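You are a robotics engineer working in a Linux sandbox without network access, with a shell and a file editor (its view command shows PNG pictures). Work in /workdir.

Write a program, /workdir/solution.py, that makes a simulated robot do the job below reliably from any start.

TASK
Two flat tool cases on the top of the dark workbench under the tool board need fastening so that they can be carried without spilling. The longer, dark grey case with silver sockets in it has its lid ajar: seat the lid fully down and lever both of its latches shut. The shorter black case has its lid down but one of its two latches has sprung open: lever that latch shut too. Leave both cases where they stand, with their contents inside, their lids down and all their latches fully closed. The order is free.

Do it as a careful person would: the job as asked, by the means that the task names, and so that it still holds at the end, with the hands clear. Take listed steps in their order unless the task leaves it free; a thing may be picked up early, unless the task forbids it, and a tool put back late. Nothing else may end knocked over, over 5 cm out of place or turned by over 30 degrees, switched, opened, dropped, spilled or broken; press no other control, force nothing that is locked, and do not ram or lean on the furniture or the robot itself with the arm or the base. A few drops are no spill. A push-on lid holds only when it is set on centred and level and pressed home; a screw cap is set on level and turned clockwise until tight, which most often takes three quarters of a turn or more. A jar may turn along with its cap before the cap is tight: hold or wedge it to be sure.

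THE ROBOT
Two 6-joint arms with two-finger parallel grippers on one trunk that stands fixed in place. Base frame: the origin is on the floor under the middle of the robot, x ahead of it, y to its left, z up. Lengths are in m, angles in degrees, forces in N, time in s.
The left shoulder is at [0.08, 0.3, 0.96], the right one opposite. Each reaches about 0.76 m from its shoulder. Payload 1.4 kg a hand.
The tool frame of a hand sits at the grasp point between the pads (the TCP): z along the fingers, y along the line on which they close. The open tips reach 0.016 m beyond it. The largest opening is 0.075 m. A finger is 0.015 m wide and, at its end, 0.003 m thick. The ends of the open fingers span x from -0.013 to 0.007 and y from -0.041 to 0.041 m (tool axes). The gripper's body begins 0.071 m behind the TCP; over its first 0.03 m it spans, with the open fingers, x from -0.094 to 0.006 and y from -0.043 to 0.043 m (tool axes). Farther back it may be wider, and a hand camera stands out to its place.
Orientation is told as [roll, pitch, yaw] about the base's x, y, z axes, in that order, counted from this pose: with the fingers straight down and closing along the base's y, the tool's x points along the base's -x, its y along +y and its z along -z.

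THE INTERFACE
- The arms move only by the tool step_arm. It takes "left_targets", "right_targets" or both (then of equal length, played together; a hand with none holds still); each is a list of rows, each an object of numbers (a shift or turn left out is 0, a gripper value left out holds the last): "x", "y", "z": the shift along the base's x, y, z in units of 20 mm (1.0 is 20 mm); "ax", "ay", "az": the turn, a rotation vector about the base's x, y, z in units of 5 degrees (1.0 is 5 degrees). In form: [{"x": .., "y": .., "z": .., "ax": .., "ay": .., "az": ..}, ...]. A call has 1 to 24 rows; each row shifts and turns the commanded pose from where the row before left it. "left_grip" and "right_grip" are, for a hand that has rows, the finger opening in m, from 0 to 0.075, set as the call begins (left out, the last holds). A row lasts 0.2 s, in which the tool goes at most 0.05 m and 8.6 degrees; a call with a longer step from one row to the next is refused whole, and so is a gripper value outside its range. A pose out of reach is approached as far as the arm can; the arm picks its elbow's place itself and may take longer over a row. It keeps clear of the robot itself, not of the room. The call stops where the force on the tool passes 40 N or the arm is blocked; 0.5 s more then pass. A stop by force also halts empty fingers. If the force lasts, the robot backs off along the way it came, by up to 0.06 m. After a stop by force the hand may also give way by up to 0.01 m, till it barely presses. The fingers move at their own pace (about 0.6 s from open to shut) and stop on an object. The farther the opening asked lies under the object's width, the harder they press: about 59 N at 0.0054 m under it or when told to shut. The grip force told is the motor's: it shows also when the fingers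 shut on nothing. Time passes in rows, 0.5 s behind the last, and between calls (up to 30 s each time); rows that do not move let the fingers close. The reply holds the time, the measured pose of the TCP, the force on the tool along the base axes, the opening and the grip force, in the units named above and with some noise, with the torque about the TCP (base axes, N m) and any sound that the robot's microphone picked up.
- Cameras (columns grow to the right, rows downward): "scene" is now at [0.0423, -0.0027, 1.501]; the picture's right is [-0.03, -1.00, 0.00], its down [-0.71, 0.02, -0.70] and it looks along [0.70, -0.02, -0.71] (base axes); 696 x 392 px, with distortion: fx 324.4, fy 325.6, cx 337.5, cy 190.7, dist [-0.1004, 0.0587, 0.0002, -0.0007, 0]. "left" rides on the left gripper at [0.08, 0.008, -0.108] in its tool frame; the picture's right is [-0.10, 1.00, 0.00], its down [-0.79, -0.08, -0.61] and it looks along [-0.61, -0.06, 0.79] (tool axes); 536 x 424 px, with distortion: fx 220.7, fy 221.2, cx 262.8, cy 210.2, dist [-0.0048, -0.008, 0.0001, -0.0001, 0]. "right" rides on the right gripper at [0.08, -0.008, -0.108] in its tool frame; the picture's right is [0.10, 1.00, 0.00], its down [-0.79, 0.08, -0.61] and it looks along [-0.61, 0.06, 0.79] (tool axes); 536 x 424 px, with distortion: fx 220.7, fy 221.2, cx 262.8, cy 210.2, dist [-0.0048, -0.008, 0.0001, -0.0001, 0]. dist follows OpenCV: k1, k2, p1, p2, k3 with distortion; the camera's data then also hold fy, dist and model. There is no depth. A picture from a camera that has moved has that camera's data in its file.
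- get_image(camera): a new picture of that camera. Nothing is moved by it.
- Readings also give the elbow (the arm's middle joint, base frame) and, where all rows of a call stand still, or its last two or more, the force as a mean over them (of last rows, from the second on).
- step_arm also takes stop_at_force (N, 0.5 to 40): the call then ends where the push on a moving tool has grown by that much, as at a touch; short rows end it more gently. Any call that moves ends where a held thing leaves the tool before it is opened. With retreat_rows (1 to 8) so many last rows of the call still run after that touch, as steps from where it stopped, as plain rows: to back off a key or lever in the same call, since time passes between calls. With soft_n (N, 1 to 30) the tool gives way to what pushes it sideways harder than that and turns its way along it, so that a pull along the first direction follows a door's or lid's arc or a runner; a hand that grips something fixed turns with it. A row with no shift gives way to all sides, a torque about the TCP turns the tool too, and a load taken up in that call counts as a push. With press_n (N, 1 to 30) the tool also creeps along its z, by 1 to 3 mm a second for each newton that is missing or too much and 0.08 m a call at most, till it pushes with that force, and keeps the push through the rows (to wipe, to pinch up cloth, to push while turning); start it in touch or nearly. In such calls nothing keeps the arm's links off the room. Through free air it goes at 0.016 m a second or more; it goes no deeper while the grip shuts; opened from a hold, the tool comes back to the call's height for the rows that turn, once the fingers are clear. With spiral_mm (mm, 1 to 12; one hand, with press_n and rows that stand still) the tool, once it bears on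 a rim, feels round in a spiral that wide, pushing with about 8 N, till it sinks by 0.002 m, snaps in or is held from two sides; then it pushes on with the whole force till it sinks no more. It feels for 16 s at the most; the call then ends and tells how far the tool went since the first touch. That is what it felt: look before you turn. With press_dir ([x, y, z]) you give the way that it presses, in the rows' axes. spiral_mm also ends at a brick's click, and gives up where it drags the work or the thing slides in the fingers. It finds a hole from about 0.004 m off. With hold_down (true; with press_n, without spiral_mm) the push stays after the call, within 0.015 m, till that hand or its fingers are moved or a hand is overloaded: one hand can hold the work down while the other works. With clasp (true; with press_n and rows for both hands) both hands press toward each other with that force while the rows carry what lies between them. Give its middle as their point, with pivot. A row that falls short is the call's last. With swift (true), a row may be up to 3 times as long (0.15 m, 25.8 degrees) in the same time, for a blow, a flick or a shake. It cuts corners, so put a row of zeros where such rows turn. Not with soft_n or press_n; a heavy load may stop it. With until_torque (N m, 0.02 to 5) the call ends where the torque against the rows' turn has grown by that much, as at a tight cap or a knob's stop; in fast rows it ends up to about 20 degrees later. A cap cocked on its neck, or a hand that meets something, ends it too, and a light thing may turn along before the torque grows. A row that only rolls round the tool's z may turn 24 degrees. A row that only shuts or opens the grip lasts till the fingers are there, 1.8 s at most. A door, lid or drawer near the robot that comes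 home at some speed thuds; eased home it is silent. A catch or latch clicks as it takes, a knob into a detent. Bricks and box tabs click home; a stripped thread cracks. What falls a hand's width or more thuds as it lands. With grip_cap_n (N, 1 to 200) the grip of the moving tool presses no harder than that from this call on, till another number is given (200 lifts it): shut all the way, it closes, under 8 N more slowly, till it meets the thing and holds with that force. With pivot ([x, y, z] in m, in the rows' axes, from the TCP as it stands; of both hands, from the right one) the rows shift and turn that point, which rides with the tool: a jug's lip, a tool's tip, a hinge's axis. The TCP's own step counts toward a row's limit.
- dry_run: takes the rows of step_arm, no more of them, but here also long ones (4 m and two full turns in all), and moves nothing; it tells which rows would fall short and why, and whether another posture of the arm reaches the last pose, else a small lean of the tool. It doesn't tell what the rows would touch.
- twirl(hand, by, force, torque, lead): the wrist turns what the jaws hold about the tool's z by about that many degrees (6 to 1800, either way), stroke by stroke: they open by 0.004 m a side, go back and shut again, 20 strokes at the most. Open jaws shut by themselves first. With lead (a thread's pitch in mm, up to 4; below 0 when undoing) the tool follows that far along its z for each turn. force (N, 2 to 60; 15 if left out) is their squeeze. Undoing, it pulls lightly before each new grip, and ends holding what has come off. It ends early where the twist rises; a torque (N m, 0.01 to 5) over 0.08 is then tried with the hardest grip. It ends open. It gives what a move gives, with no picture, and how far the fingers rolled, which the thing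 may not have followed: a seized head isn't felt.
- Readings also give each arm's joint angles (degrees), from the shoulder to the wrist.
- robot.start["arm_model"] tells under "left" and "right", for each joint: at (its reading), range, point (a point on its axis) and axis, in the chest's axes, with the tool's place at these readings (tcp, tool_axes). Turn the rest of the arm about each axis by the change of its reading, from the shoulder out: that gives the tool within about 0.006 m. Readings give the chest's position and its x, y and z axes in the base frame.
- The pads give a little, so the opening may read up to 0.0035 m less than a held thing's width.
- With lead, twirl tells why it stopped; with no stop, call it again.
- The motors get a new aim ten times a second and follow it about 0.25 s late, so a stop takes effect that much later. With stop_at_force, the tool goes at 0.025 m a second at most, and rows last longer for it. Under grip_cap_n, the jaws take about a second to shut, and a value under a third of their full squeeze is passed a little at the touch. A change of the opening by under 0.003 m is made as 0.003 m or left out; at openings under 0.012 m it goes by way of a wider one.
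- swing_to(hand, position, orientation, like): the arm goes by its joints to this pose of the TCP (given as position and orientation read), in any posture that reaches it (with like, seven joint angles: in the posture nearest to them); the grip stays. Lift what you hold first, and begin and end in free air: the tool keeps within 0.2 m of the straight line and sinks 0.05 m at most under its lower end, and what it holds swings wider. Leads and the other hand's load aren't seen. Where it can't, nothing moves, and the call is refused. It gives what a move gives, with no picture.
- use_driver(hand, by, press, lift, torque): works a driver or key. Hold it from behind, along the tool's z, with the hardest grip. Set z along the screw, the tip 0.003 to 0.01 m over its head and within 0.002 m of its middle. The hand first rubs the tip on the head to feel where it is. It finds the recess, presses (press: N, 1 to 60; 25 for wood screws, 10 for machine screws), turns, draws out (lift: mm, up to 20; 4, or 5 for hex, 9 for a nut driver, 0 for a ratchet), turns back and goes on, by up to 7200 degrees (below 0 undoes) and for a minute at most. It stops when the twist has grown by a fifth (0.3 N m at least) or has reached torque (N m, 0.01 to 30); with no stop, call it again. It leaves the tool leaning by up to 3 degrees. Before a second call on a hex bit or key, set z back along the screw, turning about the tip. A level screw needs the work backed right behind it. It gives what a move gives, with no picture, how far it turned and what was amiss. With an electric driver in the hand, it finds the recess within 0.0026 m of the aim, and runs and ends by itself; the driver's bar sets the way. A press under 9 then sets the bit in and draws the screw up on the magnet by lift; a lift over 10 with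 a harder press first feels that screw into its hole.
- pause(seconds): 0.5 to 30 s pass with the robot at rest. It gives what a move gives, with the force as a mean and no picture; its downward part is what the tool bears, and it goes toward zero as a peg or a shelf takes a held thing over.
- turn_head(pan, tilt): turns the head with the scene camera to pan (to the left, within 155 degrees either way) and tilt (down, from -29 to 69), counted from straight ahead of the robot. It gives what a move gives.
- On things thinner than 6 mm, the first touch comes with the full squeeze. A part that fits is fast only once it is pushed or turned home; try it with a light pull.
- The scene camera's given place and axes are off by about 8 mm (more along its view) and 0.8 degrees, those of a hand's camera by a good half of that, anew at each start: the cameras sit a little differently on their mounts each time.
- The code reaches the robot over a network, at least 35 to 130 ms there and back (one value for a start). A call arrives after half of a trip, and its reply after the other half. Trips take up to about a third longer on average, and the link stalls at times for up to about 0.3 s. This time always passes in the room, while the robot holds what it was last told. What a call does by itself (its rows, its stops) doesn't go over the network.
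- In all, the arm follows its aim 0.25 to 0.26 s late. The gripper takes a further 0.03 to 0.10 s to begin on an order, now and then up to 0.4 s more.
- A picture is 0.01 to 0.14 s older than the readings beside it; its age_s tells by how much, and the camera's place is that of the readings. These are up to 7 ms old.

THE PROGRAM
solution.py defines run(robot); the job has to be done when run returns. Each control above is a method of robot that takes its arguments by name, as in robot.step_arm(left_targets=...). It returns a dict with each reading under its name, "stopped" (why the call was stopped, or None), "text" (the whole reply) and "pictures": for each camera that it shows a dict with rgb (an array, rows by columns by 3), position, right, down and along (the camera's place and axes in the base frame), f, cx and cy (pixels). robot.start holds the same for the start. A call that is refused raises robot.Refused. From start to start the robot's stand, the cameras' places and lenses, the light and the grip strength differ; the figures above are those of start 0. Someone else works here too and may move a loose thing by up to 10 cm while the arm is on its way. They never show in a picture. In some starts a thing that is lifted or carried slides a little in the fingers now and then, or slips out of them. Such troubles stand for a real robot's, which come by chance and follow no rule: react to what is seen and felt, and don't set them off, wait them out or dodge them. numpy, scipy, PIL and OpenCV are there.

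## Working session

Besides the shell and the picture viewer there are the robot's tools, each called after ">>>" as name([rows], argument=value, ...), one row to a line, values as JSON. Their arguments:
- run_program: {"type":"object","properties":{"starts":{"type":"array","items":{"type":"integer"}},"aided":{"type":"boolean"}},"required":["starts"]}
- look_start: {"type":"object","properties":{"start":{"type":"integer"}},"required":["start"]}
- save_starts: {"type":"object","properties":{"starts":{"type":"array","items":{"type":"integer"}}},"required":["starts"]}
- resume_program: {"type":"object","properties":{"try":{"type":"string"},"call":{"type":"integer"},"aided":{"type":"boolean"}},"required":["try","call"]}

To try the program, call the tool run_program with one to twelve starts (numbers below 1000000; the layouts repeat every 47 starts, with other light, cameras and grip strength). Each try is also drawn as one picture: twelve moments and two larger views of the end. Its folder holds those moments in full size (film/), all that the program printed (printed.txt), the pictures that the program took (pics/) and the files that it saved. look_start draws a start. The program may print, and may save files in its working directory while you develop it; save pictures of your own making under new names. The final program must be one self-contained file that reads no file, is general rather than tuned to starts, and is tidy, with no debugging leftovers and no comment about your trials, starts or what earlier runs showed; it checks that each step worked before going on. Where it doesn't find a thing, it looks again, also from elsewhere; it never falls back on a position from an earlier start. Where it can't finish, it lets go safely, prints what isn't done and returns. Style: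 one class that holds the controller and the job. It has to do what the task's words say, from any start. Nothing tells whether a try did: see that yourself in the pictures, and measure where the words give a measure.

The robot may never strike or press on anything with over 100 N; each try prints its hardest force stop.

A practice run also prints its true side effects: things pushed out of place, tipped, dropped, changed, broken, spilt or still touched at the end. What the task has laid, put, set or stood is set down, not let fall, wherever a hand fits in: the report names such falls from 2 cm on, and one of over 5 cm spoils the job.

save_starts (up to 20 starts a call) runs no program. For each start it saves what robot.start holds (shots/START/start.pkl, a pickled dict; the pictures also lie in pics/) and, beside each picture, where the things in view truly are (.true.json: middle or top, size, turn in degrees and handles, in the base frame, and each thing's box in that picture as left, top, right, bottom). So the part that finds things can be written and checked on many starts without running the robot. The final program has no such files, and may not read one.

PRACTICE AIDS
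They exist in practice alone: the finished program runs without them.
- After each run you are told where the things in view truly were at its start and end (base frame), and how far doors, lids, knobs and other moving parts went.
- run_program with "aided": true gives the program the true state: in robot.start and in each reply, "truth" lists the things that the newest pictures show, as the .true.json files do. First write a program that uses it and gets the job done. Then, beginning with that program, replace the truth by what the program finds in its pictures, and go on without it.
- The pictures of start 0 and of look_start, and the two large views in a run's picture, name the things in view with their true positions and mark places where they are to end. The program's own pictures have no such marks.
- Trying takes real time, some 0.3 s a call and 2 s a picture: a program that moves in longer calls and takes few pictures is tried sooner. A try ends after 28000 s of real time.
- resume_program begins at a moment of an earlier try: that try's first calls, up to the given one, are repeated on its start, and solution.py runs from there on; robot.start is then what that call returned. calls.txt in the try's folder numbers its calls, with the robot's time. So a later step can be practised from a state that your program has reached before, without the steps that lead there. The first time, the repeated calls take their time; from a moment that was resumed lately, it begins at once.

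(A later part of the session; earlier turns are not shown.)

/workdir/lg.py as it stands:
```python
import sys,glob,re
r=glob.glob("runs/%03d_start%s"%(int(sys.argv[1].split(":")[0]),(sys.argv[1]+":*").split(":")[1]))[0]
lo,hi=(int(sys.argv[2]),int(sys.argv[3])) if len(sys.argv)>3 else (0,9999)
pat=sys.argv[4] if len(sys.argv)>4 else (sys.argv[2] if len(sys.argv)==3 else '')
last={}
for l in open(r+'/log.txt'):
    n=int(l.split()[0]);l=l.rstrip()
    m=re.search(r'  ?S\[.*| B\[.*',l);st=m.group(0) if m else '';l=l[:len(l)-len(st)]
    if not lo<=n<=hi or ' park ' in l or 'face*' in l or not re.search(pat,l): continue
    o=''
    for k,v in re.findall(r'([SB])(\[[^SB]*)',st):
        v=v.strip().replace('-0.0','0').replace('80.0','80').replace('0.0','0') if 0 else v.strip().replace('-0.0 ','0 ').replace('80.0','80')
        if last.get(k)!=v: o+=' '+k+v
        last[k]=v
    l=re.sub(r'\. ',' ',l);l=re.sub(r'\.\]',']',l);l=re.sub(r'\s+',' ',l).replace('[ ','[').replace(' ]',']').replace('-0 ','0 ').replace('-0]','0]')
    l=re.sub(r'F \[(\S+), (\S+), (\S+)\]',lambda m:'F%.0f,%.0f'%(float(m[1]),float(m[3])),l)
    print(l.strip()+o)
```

>>> run_program(starts=[3,4,5], aided=true)

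```text
start 3: the program ran to its end; ended at 327 s after 214 calls; force stops 0; side effects: none; picture: runs/036_start3/film.png
truly, at the start (base frame, m): bit case left latch middle [0.614, -0.13, 1.087], turned to 80.0 degrees (shut 0.0, open 80.0); socket set case lid middle [0.696, 0.05, 1.136], turned to 29.7 degrees (shut 0.0, open 105.0); socket set case left latch middle [0.62, 0.146, 1.087], turned to 80.0 degrees (shut 0.0, open 80.0); socket set case right latch middle [0.62, -0.046, 1.087], turned to 80.0 degrees (shut 0.0, open 80.0); bit case right latch middle [0.626, -0.27, 1.105], turned to 0.0 degrees (shut 0.0, open 80.0); bit case middle [0.672, -0.2, 1.091], turned -90.0 degrees; quarter-inch socket middle [0.664, 0.155, 1.092], turned -90.0 degrees; bit case lid middle [0.673, -0.2, 1.116], turned to -0.0 degrees (shut 0.0, open 105.0); quarter-inch socket middle [0.664, 0.125, 1.092], turned -90.0 degrees; quarter-inch socket middle [0.664, 0.095, 1.092], turned -90.0 degrees; quarter-inch socket middle [0.664, 0.065, 1.092], turned -90.0 degrees; glove tub middle [0.75, 0.207, 0.665], turned -90.0 degrees; quarter-inch socket middle [0.664, 0.035, 1.092], turned -90.0 degrees; socket set case middle [0.682, 0.05, 1.089], turned -90.0 degrees; patch kit case right latch middle [0.768, 0.415, 1.1], turned to 0.0 degrees (shut 0.0, open 80.0)
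truly, at the end (base frame, m): bit case left latch middle [0.631, -0.126, 1.105], turned to 0.0 degrees (shut 0.0, open 80.0); socket set case lid middle [0.689, 0.05, 1.115], turned to 0.0 degrees (shut 0.0, open 105.0); socket set case left latch middle [0.636, 0.145, 1.106], turned to 0.0 degrees (shut 0.0, open 80.0); socket set case right latch middle [0.638, -0.047, 1.106], turned to 0.0 degrees (shut 0.0, open 80.0); bit case right latch middle [0.625, -0.267, 1.105], turned to 0.0 degrees (shut 0.0, open 80.0); bit case middle [0.674, -0.198, 1.091], turned -92.0 degrees; bit case lid middle [0.675, -0.198, 1.116], turned to -0.0 degrees (shut 0.0, open 105.0); patch kit case right latch middle [0.768, 0.415, 1.1], turned to 0.0 degrees (shut 0.0, open 80.0); patch kit case left latch middle [0.758, 0.489, 1.1], turned to 0.0 degrees (shut 0.0, open 80.0); socket set case middle [0.686, 0.05, 1.089], turned -89.0 degrees; saddle bag middle [0.73, 0.579, 1.095], turned -80.0 degrees; patch kit case middle [0.802, 0.457, 1.087], turned -82.0 degrees; patch kit case lid middle [0.804, 0.458, 1.107], turned to -0.0 degrees (shut 0.0, open 105.0); bench mat middle [0.81, -0.443, 1.076], turned -89.0 degrees
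truly, parts that move: bit case left latch turns from 0 (shut) to 80 (open) degrees: 80 at the start, -0 to 80 on the way, 0 at the end; socket set case lid turns from 0 (shut) to 105 (open) degrees: 29.7 at the start, -0 to 29.7 on the way, 0 at the end; socket set case left latch turns from 0 (shut) to 80 (open) degrees: 80 at the start, -0 to 80 on the way, 0 at the end; socket set case right latch turns from 0 (shut) to 80 (open) degrees: 80 at the start, 0 to 80 on the way, 0 at the end; bit case right latch turns from 0 (shut) to 80 (open) degrees: 0 at the start, 0 to 0 on the way, 0 at the end; bit case lid turns from 0 (shut) to 105 (open) degrees: -0 at the start, -0 to -0 on the way, -0 at the end; patch kit case right latch turns from 0 (shut) to 80 (open) degrees: 0 at the start, 0 to 0 on the way, 0 at the end; patch kit case left latch turns from 0 (shut) to 80 (open) degrees: 0 at the start, 0 to 0 on the way, 0 at the end
bit case: the fingers did not get round the latch

start 4: the program ran to its end; ended at 280 s after 187 calls; force stops 0; side effects: none; picture: runs/036_start4/film.png
truly, at the start (base frame, m): bit case left latch middle [0.614, -0.18, 1.087], turned to 80.0 degrees (shut 0.0, open 80.0); socket set case lid middle [0.696, 0.0, 1.136], turned to 29.7 degrees (shut 0.0, open 105.0); socket set case left latch middle [0.62, 0.096, 1.087], turned to 80.0 degrees (shut 0.0, open 80.0); socket set case right latch middle [0.62, -0.096, 1.087], turned to 80.0 degrees (shut 0.0, open 80.0); bit case right latch middle [0.626, -0.32, 1.105], turned to 0.0 degrees (shut 0.0, open 80.0); bit case middle [0.672, -0.25, 1.091], turned -90.0 degrees; bit case lid middle [0.673, -0.25, 1.116], turned to -0.0 degrees (shut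 0.0, open 105.0); quarter-inch socket middle [0.664, 0.105, 1.092], turned -90.0 degrees; quarter-inch socket middle [0.664, 0.075, 1.092], turned -90.0 degrees; quarter-inch socket middle [0.664, -0.045, 1.092], turned -90.0 degrees; quarter-inch socket middle [0.664, 0.045, 1.092], turned -90.0 degrees; patch kit case right latch middle [0.768, 0.365, 1.1], turned to 0.0 degrees (shut 0.0, open 80.0); boxed brake pads middle [0.735, 0.487, 0.681], turned -91.0 degrees; glove tub middle [0.75, 0.157, 0.665], turned -90.0 degrees; patch kit case left latch middle [0.758, 0.439, 1.1], turned to 0.0 degrees (shut 0.0, open 80.0); quarter-inch socket middle [0.664, -0.015, 1.092], turned -90.0 degrees
truly, at the end (base frame, m): bit case left latch middle [0.64, -0.176, 1.105], turned to 0.0 degrees (shut 0.0, open 80.0); socket set case lid middle [0.687, 0.0, 1.115], turned to 0.0 degrees (shut 0.0, open 105.0); socket set case left latch middle [0.634, 0.096, 1.106], turned to 0.0 degrees (shut 0.0, open 80.0); socket set case right latch middle [0.637, -0.097, 1.106], turned to 0.0 degrees (shut 0.0, open 80.0); bit case right latch middle [0.626, -0.316, 1.105], turned to 0.0 degrees (shut 0.0, open 80.0); bit case middle [0.679, -0.251, 1.091], turned -96.0 degrees; bit case lid middle [0.68, -0.251, 1.116], turned to -0.0 degrees (shut 0.0, open 105.0); patch kit case right latch middle [0.768, 0.365, 1.1], turned to 0.0 degrees (shut 0.0, open 80.0); patch kit case left latch middle [0.758, 0.439, 1.1], turned to 0.0 degrees (shut 0.0, open 80.0); saddle bag middle [0.73, 0.529, 1.095], turned -80.0 degrees; patch kit case middle [0.802, 0.407, 1.087], turned -82.0 degrees; patch kit case lid middle [0.804, 0.408, 1.107], turned to -0.0 degrees (shut 0.0, open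 105.0); socket set case middle [0.685, 0.0, 1.089], turned -89.0 degrees
truly, parts that move: bit case left latch turns from 0 (shut) to 80 (open) degrees: 80 at the start, 0 to 80 on the way, 0 at the end; socket set case lid turns from 0 (shut) to 105 (open) degrees: 29.7 at the start, -0 to 29.7 on the way, 0 at the end; socket set case left latch turns from 0 (shut) to 80 (open) degrees: 80 at the start, -0 to 80 on the way, 0 at the end; socket set case right latch turns from 0 (shut) to 80 (open) degrees: 80 at the start, 0 to 80 on the way, 0 at the end; bit case right latch turns from 0 (shut) to 80 (open) degrees: 0 at the start, 0 to 0 on the way, 0 at the end; bit case lid turns from 0 (shut) to 105 (open) degrees: -0 at the start, -0 to -0 on the way, -0 at the end; patch kit case right latch turns from 0 (shut) to 80 (open) degrees: 0 at the start, 0 to 0 on the way, 0 at the end; patch kit case left latch turns from 0 (shut) to 80 (open) degrees: 0 at the start, 0 to 0 on the way, 0 at the end
bit case: the right arm was stopped: stopped in row 11 (right hand): the held thing left the tool; the commanded pose is now the measured one

start 5: the program ran to its end; ended at 367 s after 254 calls; force stops 0; side effects: none; picture: runs/036_start5/film.png
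truly, at the start (base frame, m): bit case left latch middle [0.564, -0.13, 1.087], turned to 80.0 degrees (shut 0.0, open 80.0); socket set case lid middle [0.646, 0.05, 1.136], turned to 29.7 degrees (shut 0.0, open 105.0); socket set case left latch middle [0.57, 0.146, 1.087], turned to 80.0 degrees (shut 0.0, open 80.0); socket set case right latch middle [0.57, -0.046, 1.087], turned to 80.0 degrees (shut 0.0, open 80.0); bit case right latch middle [0.576, -0.27, 1.105], turned to 0.0 degrees (shut 0.0, open 80.0); bit case middle [0.622, -0.2, 1.091], turned -90.0 degrees; quarter-inch socket middle [0.614, 0.155, 1.092], turned -90.0 degrees; bit case lid middle [0.623, -0.2, 1.116], turned to -0.0 degrees (shut 0.0, open 105.0); quarter-inch socket middle [0.614, 0.125, 1.092], turned -90.0 degrees; quarter-inch socket middle [0.614, 0.095, 1.092], turned -90.0 degrees; quarter-inch socket middle [0.614, 0.065, 1.092], turned -90.0 degrees; glove tub middle [0.7, 0.207, 0.665], turned -90.0 degrees; socket set case middle [0.632, 0.05, 1.089], turned -90.0 degrees; patch kit case right latch middle [0.718, 0.415, 1.1], turned to 0.0 degrees (shut 0.0, open 80.0); quarter-inch socket middle [0.614, 0.035, 1.092], turned -90.0 degrees; pannier bag middle [0.78, 0.387, 0.764], turned -90.0 degrees
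truly, at the end (base frame, m): bit case left latch middle [0.619, -0.116, 1.102], turned to 20.1 degrees (shut 0.0, open 80.0); socket set case lid middle [0.637, 0.048, 1.115], turned to -0.0 degrees (shut 0.0, open 105.0); socket set case left latch middle [0.585, 0.144, 1.106], turned to 0.0 degrees (shut 0.0, open 80.0); socket set case right latch middle [0.584, -0.048, 1.106], turned to 0.0 degrees (shut 0.0, open 80.0); bit case right latch middle [0.568, -0.247, 1.105], turned to 0.0 degrees (shut 0.0, open 80.0); bit case middle [0.637, -0.2, 1.091], turned -113.0 degrees; bit case lid middle [0.638, -0.201, 1.117], turned to -0.0 degrees (shut 0.0, open 105.0); patch kit case right latch middle [0.718, 0.415, 1.1], turned to 0.0 degrees (shut 0.0, open 80.0); patch kit case left latch middle [0.708, 0.489, 1.1], turned to 0.0 degrees (shut 0.0, open 80.0); socket set case middle [0.634, 0.048, 1.089], turned -90.0 degrees; saddle bag middle [0.68, 0.579, 1.095], turned -80.0 degrees; patch kit case middle [0.752, 0.457, 1.087], turned -82.0 degrees; bench mat middle [0.76, -0.443, 1.076], turned -89.0 degrees; patch kit case lid middle [0.754, 0.458, 1.107], turned to -0.0 degrees (shut 0.0, open 105.0)
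truly, parts that move: bit case left latch turns from 0 (shut) to 80 (open) degrees: 80 at the start, 8.1 to 80 on the way, 20.1 at the end; socket set case lid turns from 0 (shut) to 105 (open) degrees: 29.7 at the start, -0 to 29.7 on the way, -0 at the end; socket set case left latch turns from 0 (shut) to 80 (open) degrees: 80 at the start, -0 to 80 on the way, 0 at the end; socket set case right latch turns from 0 (shut) to 80 (open) degrees: 80 at the start, 0 to 80 on the way, 0 at the end; bit case right latch turns from 0 (shut) to 80 (open) degrees: 0 at the start, 0 to 0 on the way, 0 at the end; bit case lid turns from 0 (shut) to 105 (open) degrees: -0 at the start, -0 to -0 on the way, -0 at the end; patch kit case right latch turns from 0 (shut) to 80 (open) degrees: 0 at the start, 0 to 0 on the way, 0 at the end; patch kit case left latch turns from 0 (shut) to 80 (open) degrees: 0 at the start, 0 to 0 on the way, 0 at the end
bit case: the right arm was stopped: stopped in row 15 (right hand): the held thing left the tool; the commanded pose is now the measured one
bit case: the latch does not come up
Not done: the bit case is not seen to be fastened (left latch).
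```

```bash
cd /workdir && cp p2.py p2_v36.py; for s in 3 4 5; do python lg.py 36:$s 0 300 'LOOK (str|come)|pinch|lever|attempt' | cut -c1-150; echo; done
```

```text
45 LOOK come_before match 0.58 moved [3.7 -0.1 0.4 -0.3 -0.4 -0.2] angles [0.3 7.8 80] tip [-9.8 0.4 -6.7] S[0 12.2 80]5 2 t0 B[0 80 0.0]0 0 t2
52 LOOK straddle match 0.59 moved [0 -0.2 0 0 0.1 0.1] angles [0.3 7.8 80] tip [0.3 0.6 -7.5]
53 pinch l [1.5 -0.7 -6.3] p12 e [-2 1 18] [-1 -2 0] F0,4 T0.13 w54.3
54 pinch l [0.8 -0.6 -6.3] p12 e [-2 1 14] [-1 -2 0] F0,3 T0.12 w44.3 S[0 12.2 80]4 2 t0
55 pinch* l [1.1 -0.6 -6.5] p12 e [-5 1 13] [-1 -2 0] F-6,3 T0.10 w44.3
56 pinch* l [3.8 -0.9 -5.8] p13 e [-5 0 14] [-1 -2 0] F-7,3 T0.10 w44.3 S[0 12.2 80]5 2 t0
57 pinch l [3.3 -1 -3.4] p12 e [-4 0 11] [-1 -1 0] F-5,1 T-0.02 w32.9 S[0 11.5 80]6 2 t0
58 lever l [-2.2 -2.8 -1.5] p-4 e [15 -6 99] [-8 -18 -1] F-0,0 T-0.24 w31.9 BLOCKED S[0 3.6 80]5 3 t0
59 lever l [-2.1 -2.7 -1.6] p-7 e [17 -5 97] [-7 -18 1] F0,0 T-0.28 w31.9 heard: click BLOCKED S[0 0 80]5 3 t0
60 lever l [-2.3 -2.5 -2.6] p-6 e [0 0 11] [0 -1 0] F2,4 T0.13 w31.9 S[0 0.0 80]5 2 t1
87 LOOK come_before match 0.55 moved [4.3 -0.7 0.4 -0.1 -0.2 0.5] angles [0.1 3.2 17.6] tip [-11.9 1.1 -8.7] S[0 0.0 16.1]7 7 t0
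94 LOOK straddle match 0.50 moved [0.1 -0.4 -0.1 -0.1 -0.1 0.2] angles [0.1 3.2 17.6] tip [2.2 0.2 -8.3]
95 pinch r [3 1.4 -5.9] p11 e [-2 -1 17] [2 -2 0] F0,3 T0.03 w50.7 S[0 0.0 16.1]7 8 t0
96 pinch r [2.4 0.8 -6.3] p10 e [-2 -1 13] [1 -1 0] F-1,2 T0.10 w43.7 S[0 0.0 16.1]7 7 t0
97 pinch* r [2.6 0.8 -6.5] p10 e [-3 -1 13] [1 -1 0] F-5,2 T0.11 w43.7
98 pinch* r [3.2 1.2 -6.6] p10 e [-4 -1 13] [1 -1 0] F-6,1 T0.07 w43.7
99 pinch r [3 1.3 -4.4] p11 e [-3 0 10] [1 -1 -1] F-6,1 T-0.02 w32.5 S[0 0.0 16.4]7 8 t0
100 lever r [-3 2.5 -3.4] p-4 e [15 6 99] [11 -17 1] F-1,-0 T0.06 w32.7 BLOCKED S[0 0.0 2.2]4 5 t0
101 lever r [-4.5 2 -2.9] p-8 e [15 4 98] [11 -16 -2] F1,1 T0.09 w32.7 heard: click BLOCKED S[0 0.0 0.0]4 5 t0
102 lever r [-4.1 2.1 -3.5] p-7 e [0 0 11] [0 -1 0] F4,4 T0.21 w32.7 S[0 0.0 0.0]3 5 t1
140 LOOK come_before match 0.48 moved [3.3 2.4 1 -1 -2 -2.4] angles [0.2 12.1 -1.8] tip [-11.8 -2.8 -7.7] S[0.0 0.0 0.0]4 5 t0 B[0 15.7 0.0]5 -2 t2
151 LOOK straddle match 0.59 moved [0.2 0.9 0.3 0.6 0.7 -0.3] angles [0.2 12.1 -1.8] tip [-4.8 -1.8 -9.9]
156 LOOK straddle match 0.59 moved [-0.1 0.8 0 -0.1 0 0.2] angles [0.2 12.1 -1.8] tip [-4.6 -1.6 -10]
161 LOOK straddle match 0.50 moved [-0.2 1 0.7 0 -0.1 0.1] angles [0.2 12.1 -1.8] tip [-4.2 -1.7 -9.9]
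165 LOOK straddle match 0.46 moved [-0.4 0.5 0.3 -0.3 -0.1 0.2] angles [0.2 12.1 -1.8] tip [-4.2 -1.3 -9.8]
166 attempt r [-5.5 -1.4 -9.3] p-1 e [-2 0 0] [-1 -1 0] F1,-0 T0.02 w48.3
185 LOOK come_before match 0.50 moved [0.8 0.1 0.7 -0.5 -0.4 -0.2] angles [0.1 10 -3] tip [-11.9 0.5 -5.9]
192 LOOK straddle match 0.52 moved [-0.1 0 0 0.2 0.6 0.2] angles [0.1 10 -3] tip [1.7 0.4 -8.5]
193 pinch r [3.2 0.9 -7.2] p16 e [-4 1 19] [1 -4 0] F0,4 T0.07 w58.9
194 pinch r [2.4 1.2 -7.6] p16 e [-3 1 12] [1 -3 0] F2,1 T0.05 w43.9
195 pinch* r [2.6 1.2 -7.8] p16 e [-4 1 12] [0 -3 0] F-3,2 T0.03 w43.9
196 pinch* r [2.6 1.1 -7.7] p16 e [-5 1 11] [0 -3 0] F-3,2 T0.13 w43.7
197 pinch* r [2.8 1.2 -7.6] p16 e [-7 1 11] [0 -3 0] F-6,3 T0.10 w43.7
198 pinch r [2.5 0.8 -3.2] p15 e [-6 1 10] [0 -3 0] F-5,1 T-0.03 w32.3 B[0 15.9 0.0]5 -1 t2
199 lever r [-2.6 1 7.2] p4 e [9 2 109] [6 -21 0] F-1,-1 T-0.21 w31.9 BLOCKED B[0 14.7 0.0]3 1 t5
200 lever r [-1.9 2 -1.3] p-5 e [16 4 89] [5 -15 -1] F-2,0 T-0.13 w32.5 BLOCKED B[0 1.2 0.0]5 0 t2
201 lever r [-1.5 2.2 -0.7] p-7 e [19 4 98] [7 -17 -1] F0,1 T-0.09 w31.9 heard: click BLOCKED B[0 0 0.0]6 0 t2
202 lever r [-2.6 2.3 -1.6] p-6 e [-1 0 11] [1 -1 0] F2,2 T0.13 w31.9 B[0 0.0 0.0]5 -1 t1

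44 LOOK come_before match 0.60 moved [2.1 -2 -0.1 0.2 -0.1 -0.8] angles [0.2 15.1 80] tip [-10.4 2.1 -7.6] S[0 12.4 80]4 3 t0 B[0 80 0.0]0 0 t2
51 LOOK straddle match 0.61 moved [0.6 -1 -0.1 0 0 0.4] angles [0.2 15.1 80] tip [2.2 0.8 -7.8]
52 pinch l [3 1 -8.7] p13 e [-3 0 15] [-1 -2 0] F3,3 T0.13 w53.0 S[0 12.4 80]6 3 t0
53 pinch l [2.6 1 -9.1] p12 e [-2 -1 11] [-1 -1 0] F-2,2 T0.07 w43.9
54 pinch* l [2.7 1 -9.2] p12 e [-3 -1 11] [-1 -1 0] F-4,2 T0.15 w43.9
55 pinch* l [2.8 1.1 -9.3] p12 e [-4 -1 10] [-1 -1 0] F-5,2 T0.11 w43.9
56 pinch l [2.4 0.7 -6.2] p12 e [-4 -1 8] [-1 -1 0] F-5,0 T-0.05 w32.8 S[0 11.6 80]6 4 t0
57 lever l [-4.1 -3.5 -8.2] p-4 e [14 -9 94] [-10 -16 -1] F6,7 T-0.68 w32.0 S[0 2.6 80]3 1 t0
58 lever l [-2.2 -3.1 -0.6] p-5 e [16 -4 105] [-11 -19 1] F0,1 T-0.34 w31.7 heard: click BLOCKED S[0 0 80]3 4 t1
59 lever l [-2.8 -3.2 -2.1] p-5 e [-1 0 10] [0 -1 0] F3,4 T0.13 w31.7 S[0 0.0 80]3 4 t0
87 LOOK come_before match 0.59 moved [3.9 -2.7 -0.2 -0.1 -0.2 0.4] angles [0.1 3.8 16.7] tip [-11.1 2.8 -9.1] S[0 0.0 15.7]4 8 t0
93 LOOK straddle match 0.61 moved [0.1 -0.8 -0.1 -0.1 -0.1 0.2] angles [0.1 3.8 16.7] tip [1.9 0.4 -7.8]
94 pinch r [3.6 0.9 -4.7] p13 e [-1 -2 20] [1 -2 1] F-3,3 T0.04 w54.6
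95 pinch r [3.2 1.1 -4.8] p13 e [0 -1 15] [0 -2 1] F-1,1 T0.05 w43.4
96 pinch r [2 0.8 -3.3] p12 e [0 -1 11] [0 -1 1] F-0,2 T0.03 w32.5 S[0 0.0 15.6]4 7 t0
97 lever r [-2.7 2.4 -3.9] p-3 e [15 4 97] [10 -17 1] F1,1 T0.11 w32.5 BLOCKED S[0 0.0 0.9]2 4 t0
98 lever r [-4.1 2.2 -4] p-6 e [15 4 97] [9 -17 -1] F0,0 T-0.22 w32.5 heard: click BLOCKED S[0.0 0.0 0.7]2 4 t0
99 lever r [-4.3 2.5 -4.7] p-6 e [0 0 11] [0 -1 0] F1,4 T0.22 w32.5 S[0.0 0.0 0.8]1 4 t1
138 LOOK come_before match 0.59 moved [2.7 0.8 -0.6 -0.5 -1.2 -1.8] angles [0.4 13 -1.3] tip [-11.2 -0.4 -5.6] S[0.0 0.0 0.0]1 4 t0 B[0 14.5 0.0]5 -1 
146 LOOK straddle match 0.61 moved [0.1 -1.3 -0.2 0.3 0.6 -0.2] angles [0.4 13 -1.3] tip [1.8 1.6 -7.2]
147 pinch r [2.6 1.9 -7.8] p17 e [-4 0 17] [1 -4 0] F0,3 T0.03 w55.9 B[0 14.5 0.0]6 -2 t2
148 pinch r [2 2.1 -7.8] p16 e [-2 1 12] [1 -3 0] F1,3 T0.11 w43.7 B[0 14.5 0.0]5 -2 t2
149 pinch* r [2.2 1.3 -7.8] p16 e [-4 0 11] [1 -3 0] F-2,2 T0.01 w43.7
150 pinch* r [2.3 1.2 -8.2] p16 e [-6 0 11] [1 -3 0] F-6,3 T0.13 w43.7
151 pinch* r [3.2 1.4 -7.5] p16 e [-7 0 11] [0 -4 0] F-8,-1 T-0.03 w43.7 B[0 14.5 0.0]6 -2 t2
152 pinch r [3.1 1.4 -4.3] p16 e [-6 0 9] [0 -3 0] F-4,1 T-0.06 w32.5 B[0 14.6 0.0]7 -1 t3
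153 lever r [-2.9 1.4 6] p5 e [8 -1 108] [3 -22 -1] F-1,-0 T-0.18 w32.0 BLOCKED B[0 14.5 0.0]2 0 t4
154 lever r [0.9 2.1 13.8] p-1 e [17 1 104] [3 -19 -1] F-2,0 T-0.20 w32.0 BLOCKED B[0 15.3 0.0]6 2 t11
155 lever r [5.4 2.4 20.9] p-5 e [19 1 104] [4 -19 -1] F-1,1 T-0.18 w32.0 BLOCKED B[0 16.6 0.0]9 5 t16
156 lever r [2.9 2 13.4] p-5 e [-2 0 4] [0 0 0] F2,2 T-0.05 w32.2 B[0 10.4 0.0]7 3 t10
164 LOOK come_before match 0.66 moved [1.2 -1.3 -0.1 -0.1 -0.8 -0.1] angles [0.4 8.3 -1.3] tip [-13.7 1.4 -7.3] B[0 10.4 0.0]4 -2 t2
171 LOOK straddle match 0.59 moved [1.1 -3.7 -1 0.1 0.5 0.3] angles [0.4 8.3 -1.3] tip [0.8 4.7 -8.1]
172 pinch r [0.3 4.8 -8.9] p19 e [-6 0 18] [1 -2 0] F1,6 T0.00 w61.9
173 pinch r [-2.5 4 -10] p18 e [-6 0 9] [1 -1 0] F-1,4 T0.10 w43.7 B[0 10.4 0.0]3 -2 t2
174 pinch* r [-2.2 4.1 -10.3] p18 e [-9 0 8] [1 -1 0] F-8,4 T0.18 w43.7
175 pinch r [-2.1 4.5 -4.2] p18 e [-8 0 8] [1 -1 0] F-6,2 T-0.11 w31.5 B[0 12.2 0.0]6 -1 t2
176 lever r [-3.1 4.5 -0.4] p2 e [17 0 115] [4 -20 -1] F-0,1 T-0.06 w31.2 BLOCKED B[0 1.6 0.0]5 1 t1
177 lever r [-25.4 -0.3 -101.6] p-21 e [2 0 -2] [0 0 0] F1,1 T-0.10 w0.0 heard: click stopped in row 11 (right hand): the held thing left the tool; th
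178 attempt r [-25.4 -0.8 -102] p-21 e [0 0 0] [0 0 0] F-2,-1 T-0.06 w0.0

43 LOOK come_before match 0.61 moved [1.5 1.4 -0.7 0.1 -0.5 -0.3] angles [0.3 8.2 80] tip [-7.8 -2.2 -6.7] S[0 10.1 80]5 2 t0 B[0 80 0.0]0 0 t2
49 LOOK straddle match 0.62 moved [0.3 0.1 -0.1 0 0 -0.1] angles [0.3 8.2 80] tip [1.4 0 -8.9]
50 pinch l [2.3 -0.4 -6] p15 e [-3 -1 20] [-2 -3 0] F-0,4 T0.03 w58.4 S[0 10.1 80]6 2 t0
51 pinch l [2 -0.1 -6.1] p15 e [-1 -2 14] [-1 -2 0] F0,2 T0.08 w44.2
52 pinch* l [2.2 0.3 -6.3] p15 e [-3 -2 13] [-1 -2 0] F-3,3 T0.06 w44.2
53 pinch* l [2.3 0.7 -6.1] p15 e [-5 -1 13] [-1 -2 0] F-4,1 T0.12 w44.2
54 pinch* l [2.5 0.7 -6.2] p15 e [-6 -1 13] [-1 -2 0] F-8,3 T0.13 w44.2
55 pinch l [2.2 1 -4] p14 e [-5 -1 10] [0 -1 0] F-5,2 T-0.02 w32.3 S[0 11.9 80]8 3 t0
56 lever l [-3.4 -3.5 -8.7] p-2 e [14 -6 93] [-9 -17 0] F6,6 T-0.60 w31.7 S[0 2.1 80]5 2 t0
57 lever l [-2.6 -3.4 -2.9] p-4 e [17 -2 103] [-10 -19 2] F0,-0 T-0.21 w31.7 heard: click BLOCKED S[0 0 80]5 3 t0
58 lever l [-3 -3.6 -3.4] p-3 e [-1 0 11] [0 -1 0] F3,4 T0.21 w31.7 S[0 0.0 80]5 3 t1
84 LOOK come_before match 0.58 moved [2.8 -4.6 -0.9 -0.1 -0.4 0.7] angles [0.1 0 16.2] tip [-11.3 4.2 -6.7] S[0 0.0 15.6]6 7 t0
91 LOOK straddle match 0.59 moved [0.7 -0.4 -0.7 -0.2 0 -0.1] angles [0.1 0 16.2] tip [1.4 0.4 -8.2]
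92 pinch r [0.3 -0.1 -4.2] p14 e [-6 -2 22] [2 -2 -1] F1,5 T0.10 w58.1
93 pinch r [0 0.6 -3.7] p14 e [-5 -1 16] [2 -2 -1] F-1,3 T0.13 w43.9 S[0 0.0 15.6]6 6 t0
94 pinch* r [0.5 0.6 -4.1] p14 e [-8 -1 15] [2 -2 -1] F-7,2 T0.11 w43.9
95 pinch r [1.7 0.6 -2.3] p13 e [-6 -1 12] [1 -2 -1] F-4,3 T-0.01 w32.7 S[0 0.0 16.0]7 8 t0
96 lever r [-4.9 4.3 -9.9] p-4 e [11 12 89] [12 -15 2] F4,8 T-0.72 w32.7 S[0 0.0 5.4]4 3 t0
97 lever r [-5.8 5.1 -10.2] p-6 e [12 10 97] [13 -16 0] F3,8 T-0.59 w32.3 S[0 0.0 4.9]4 3 t0
98 lever r [-6.2 5.6 -10.8] p-9 e [15 10 96] [13 -17 -1] F3,9 T-0.49 w32.3 S[0 0.0 2.5]4 2 t0
99 lever r [-6.8 3.7 -5.2] p-7 e [-1 -2 17] [1 -2 0] F-3,1 T0.08 w32.3 S[0 0.0 2.5]3 1 t1
136 LOOK come_before match 0.56 moved [3.8 -0.9 -1.1 -0.6 -1 -1] angles [0.2 11.7 -1.5] tip [-11.8 0.7 -7.3] S[0 0.0 0.0]3 2 t0 B[0 15.2 0.0]4 -1 t2
144 LOOK straddle match 0.60 moved [-0.6 -0.4 -0.6 0.2 0.2 -0.4] angles [0.2 11.7 -1.5] tip [2.2 1 -8.4]
145 pinch r [2 0.9 -7.2] p18 e [-4 -1 18] [2 -3 1] F-2,4 T0.12 w57.4 B[0 15.2 0.0]5 -2 t2
146 pinch r [0.6 1.2 -7.3] p17 e [-3 -1 12] [1 -1 1] F-2,2 T-0.05 w44.2 B[0 15.2 0.0]4 -2 t2
147 pinch* r [1 1.2 -7.7] p17 e [-6 -1 12] [1 -2 1] F-6,3 T0.12 w44.2
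148 pinch* r [3.4 1.6 -6.6] p17 e [-7 0 13] [1 -2 1] F-7,3 T0.12 w44.2 B[0 15.2 0.0]6 -2 t2
149 pinch r [3.8 1.5 -3] p17 e [-5 0 11] [0 -2 1] F-4,1 T-0.03 w32.7 B[0 15.8 0.0]7 -1 t3
150 lever r [-0.1 1.3 4.5] p3 e [10 5 107] [6 -19 1] F0,-0 T-0.24 w32.3 BLOCKED B[0 11.4 0.0]3 1 t4
151 lever r [3.2 2.4 9.8] p-1 e [15 8 103] [7 -18 0] F0,-0 T-0.21 w32.3 BLOCKED B[0 11.7 0.0]5 1 t8
152 lever r [6.4 4.3 15.7] p-4 e [18 10 104] [7 -18 0] F-1,-1 T-0.19 w32.3 BLOCKED B[0 12.4 0.0]7 0 t12
153 lever r [3.8 4.9 10] p-4 e [-2 0 6] [0 0 0] F-4,2 T-0.13 w32.3 B[0 8.1 0.0]6 -1 t8
161 LOOK come_before match 0.63 moved [0.8 -0.2 0 0.3 0.1 -0.2] angles [0.2 7.6 -1.5] tip [-13 0.9 -8.1] B[0 8.4 0.0]3 -5 t2
167 LOOK straddle match 0.59 moved [-0.2 -2.1 -0.2 0 0.2 -0.1] angles [0.2 7.6 -1.5] tip [0.2 2.2 -6.8]
168 pinch r [-0.4 3 -9.2] p18 e [-6 -2 14] [2 -1 -1] F-0,5 T0.04 w53.1
169 pinch r [-2.2 2.3 -10] p18 e [-6 -3 9] [1 0 0] F-1,3 T0.06 w43.9
170 pinch* r [-1.4 2.2 -10.1] p18 e [-9 -3 8] [1 -1 0] F-8,3 T0.13 w43.9
171 pinch r [-1.9 2.6 -3.3] p18 e [-8 -3 9] [1 -1 0] F-5,2 T-0.08 w31.7 B[0 9.9 0.0]4 -5 t2
172 lever r [-22 6.6 -108] p-13 e [7 2 -6] [0 -4 0] F-0,2 T-0.11 w0.0 stopped in row 15 (right hand): the held thing left the tool; the comm B[0 55.9 
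173 attempt r [-21.8 7.2 -106.7] p-13 e [0 1 1] [0 0 0] F-0,0 T-0.02 w0.0
203 LOOK come_before match 0.47 moved [-0.7 -11.7 0.5 -0.5 1.9 -0.2] angles [0.4 80 0] tip [-9.9 12.7 -2.3] B[0 22.2 0.0]43 -8 t3
221 LOOK come_before match 0.45 moved [0 -14.2 -0.3 -1.4 -4.5 2.9] angles [0.4 43.9 0] tip [-5.8 15.4 -1.3] B[0 20.1 0.0]47 -9 t3
244 LOOK come_before match 0.45 moved [-3.9 -1.7 0.1 0.6 -0.2 -6.8] angles [0.4 80 0] tip [-12.1 1.5 -1.2]
245 attempt r [-12.6 2.5 0.3] p11 e [0 1 1] [0 0 0] F-0,-1 T-0.04 w60.1
```

```bash
cd /workdir && python lg.py 36:3 138 167 | cut -c1-150; python lg.py 36:5 172 222 | cut -c1-170 | grep -v "raise_latch\|set_height"
```

```text
138 come_before* r [-5.2 0.4 -3.1] p3 e [-1 3 2] [-1 -1 0] F-0,2 T0.06 w59.9 S[0.0 0.0 0.0]4 5 t0 B[0 15.7 0.0]5 -2 t2
139 come_before* r [-5.9 0.3 -8.5] p3 e [-2 3 1] [-1 -1 0] F0,2 T0.09 w59.9
140 LOOK come_before match 0.48 moved [3.3 2.4 1 -1 -2 -2.4] angles [0.2 12.1 -1.8] tip [-11.8 -2.8 -7.7]
141 slide_in* r [-10.1 -2.5 -15.7] p2 e [-3 2 -7] [-1 -1 0] F-7,0 T-0.01 w59.9
142 set_height r [-9.1 -2.4 -7] p2 e [-3 3 -5] [-1 -1 0] F-3,-0 T-0.06 w45.8
143 slide_in* r [-5.6 -1.6 -3.9] p3 e [-4 2 -2] [-1 -1 -1] F-5,0 T0.01 w45.8
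144 set_height r [-6 -1 -8] p3 e [-4 3 -1] [-1 -1 0] F-1,0 T0.00 w54.7
145 slide_in* r [-4 -1.5 -9.2] p3 e [-6 2 -2] [-1 -1 -1] F-11,0 T0.16 w54.7
146 slide_in* r [-3.6 -1.4 -9.3] p3 e [-9 1 -3] [-1 -1 -1] F-19,-2 T0.33 w54.5
147 slide_in* r [-3 -1.2 -10] p2 e [-13 1 -4] [-1 -1 -1] F-28,-1 T0.75 w54.5
148 set_height r [-3.2 -1.1 -10.1] p2 e [-12 1 -6] [-1 0 -1] F-28,-1 T0.61 w51.3
149 set_height r [-3.3 -1.4 -9.8] p1 e [-12 1 -7] [-1 0 -1] F-26,-1 T0.57 w48.3
150 slide_in* r [-4.2 -0.9 -8.9] p2 e [-4 1 -5] [-1 0 -1] F-7,1 T0.31 w48.3
151 LOOK straddle match 0.59 moved [0.2 0.9 0.3 0.6 0.7 -0.3] angles [0.2 12.1 -1.8] tip [-4.8 -1.8 -9.9]
152 slide_in* r [-4.6 -2.1 -10.1] p2 e [-7 0 -8] [-1 0 -1] F-15,-0 T0.17 w48.3
153 slide_in* r [-4.3 -1.7 -10.7] p1 e [-11 0 -11] [-1 0 -1] F-25,-2 T0.51 w48.3
154 slide_in* r [-3.5 -1.8 -11.1] p1 e [-13 -1 -13] [-2 1 -1] F-33,-2 T0.67 w48.3
155 slide_in* r [-5 -0.9 -10] p1 e [-5 0 -12] [-2 1 -1] F-13,1 T0.53 w48.3
156 LOOK straddle match 0.59 moved [-0.1 0.8 0 -0.1 0 0.2] angles [0.2 12.1 -1.8] tip [-4.6 -1.6 -10]
157 slide_in* r [-4.2 -1.9 -10.4] p0 e [-8 -1 -15] [-2 1 -1] F-23,-3 T0.43 w48.3
158 slide_in* r [-3.4 -2.1 -10.4] p0 e [-11 -2 -19] [-2 2 -1] F-30,-3 T0.59 w48.3
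159 slide_in* r [-2.8 -2.3 -10.2] p-2 e [-14 -3 -22] [-2 3 -1] F-34,-2 T0.69 w48.3
160 slide_in* r [-4.5 -0.7 -9.1] p-1 e [-6 -2 -20] [-3 3 -1] F-10,2 T0.62 w48.3
161 LOOK straddle match 0.50 moved [-0.2 1 0.7 0 -0.1 0.1] angles [0.2 12.1 -1.8] tip [-4.2 -1.7 -9.9]
162 slide_in* r [-4.1 -1.3 -10.3] p-2 e [-9 -2 -25] [-3 3 -1] F-23,-3 T0.38 w48.5
163 slide_in* r [-3.6 -1.8 -10.5] p-3 e [-12 -3 -29] [-3 4 -1] F-28,-2 T0.58 w48.5
164 slide_in* r [-4.9 -0.8 -9.8] p-2 e [-3 -2 -28] [-3 4 -1] F-8,1 T0.47 w48.5
165 LOOK straddle match 0.46 moved [-0.4 0.5 0.3 -0.3 -0.1 0.2] angles [0.2 12.1 -1.8] tip [-4.2 -1.3 -9.8]
166 attempt r [-5.5 -1.4 -9.3] p-1 e [-2 0 0] [-1 -1 0] F1,-0 T0.02 w48.3
167 let_go r [-5.7 -1.3 -14.6] p-1 e [-2 1 1] [-1 -1 0] F-1,2 T0.09 w60.2
172 lever r [-22 6.6 -108] p-13 e [7 2 -6] [0 -4 0] F-0,2 T-0.11 w0.0 stopped in row 15 (right hand): the held thing left the tool; the comm S[0 0.0 0.0]3 2 t0 B[0 55.9 0
173 attempt r [-21.8 7.2 -106.7] p-13 e [0 1 1] [0 0 0] F-0,0 T-0.02 w0.0
174 let_go r [-30.7 2.5 -134.9] p-13 e [0 1 1] [0 0 0] F1,1 T0.01 w60.1
175 let_go* r [-59.1 2.6 -138.2] p-14 e [2 0 -4] [0 1 0] F4,-4 T-0.03 w60.1
178 SCENE bit case match 0.57 0.54 [591.6 -188.2 1077.2] -16.3
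180 LOOK face match 0.57 moved [2.7 -2 7.2 -2.8 2.4 4] angles [0.8 80 7.7]
183 SCENE bit case match 0.56 0.52 [592.6 -188.6 1076.2] -16.4
185 LOOK face match 0.68 moved [6.8 -1.4 8.5 -4.1 -2.4 3.8] angles [0.4 54.7 0]
186 shut_latch r [-111.5 1.6 -5.3] p5 e [-1 2 3] [0 0 0] F0,2 T0.07 w60.1
187 look_at_latch* r [-56.1 -2.6 -9.1] p5 e [-3 0 1] [0 0 0] F-4,-2 T-0.07 w60.1
188 LOOK look_at_latch match 0.56 moved [-4.6 -2.4 3.5 -0.6 -0.7 -1.8] angles [0.4 80 0] tip [-54.6 -0.9 -11.3]
200 come_before* r [-7.3 1.3 -2.4] p6 e [-1 1 6] [0 -1 0] F-1,2 T0.07 w60.1 B[0 22.2 0.0]43 -8 t3
201 come_before* r [-7.8 1.5 -3.4] p6 e [-2 1 10] [1 -1 0] F0,1 T-0.01 w60.1
202 come_before* r [-7.4 1.4 -3.6] p7 e [-1 1 14] [1 -2 0] F-1,4 T0.13 w60.1
203 LOOK come_before match 0.47 moved [-0.7 -11.7 0.5 -0.5 1.9 -0.2] angles [0.4 80 0] tip [-9.9 12.7 -2.3]
218 come_before* r [-7.1 0.9 -1.3] p4 e [-1 1 6] [0 -1 0] F-0,2 T0.05 w60.4 B[0 20.1 0.0]47 -9 t3
219 come_before* r [-7.6 1.4 -4.2] p5 e [-2 1 9] [1 -1 0] F-1,3 T0.04 w60.4
220 come_before* r [-7.3 1.2 -3.9] p5 e [-2 1 12] [1 -2 0] F-1,3 T0.11 w60.1
221 LOOK come_before match 0.45 moved [0 -14.2 -0.3 -1.4 -4.5 2.9] angles [0.4 43.9 0] tip [-5.8 15.4 -1.3]
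```

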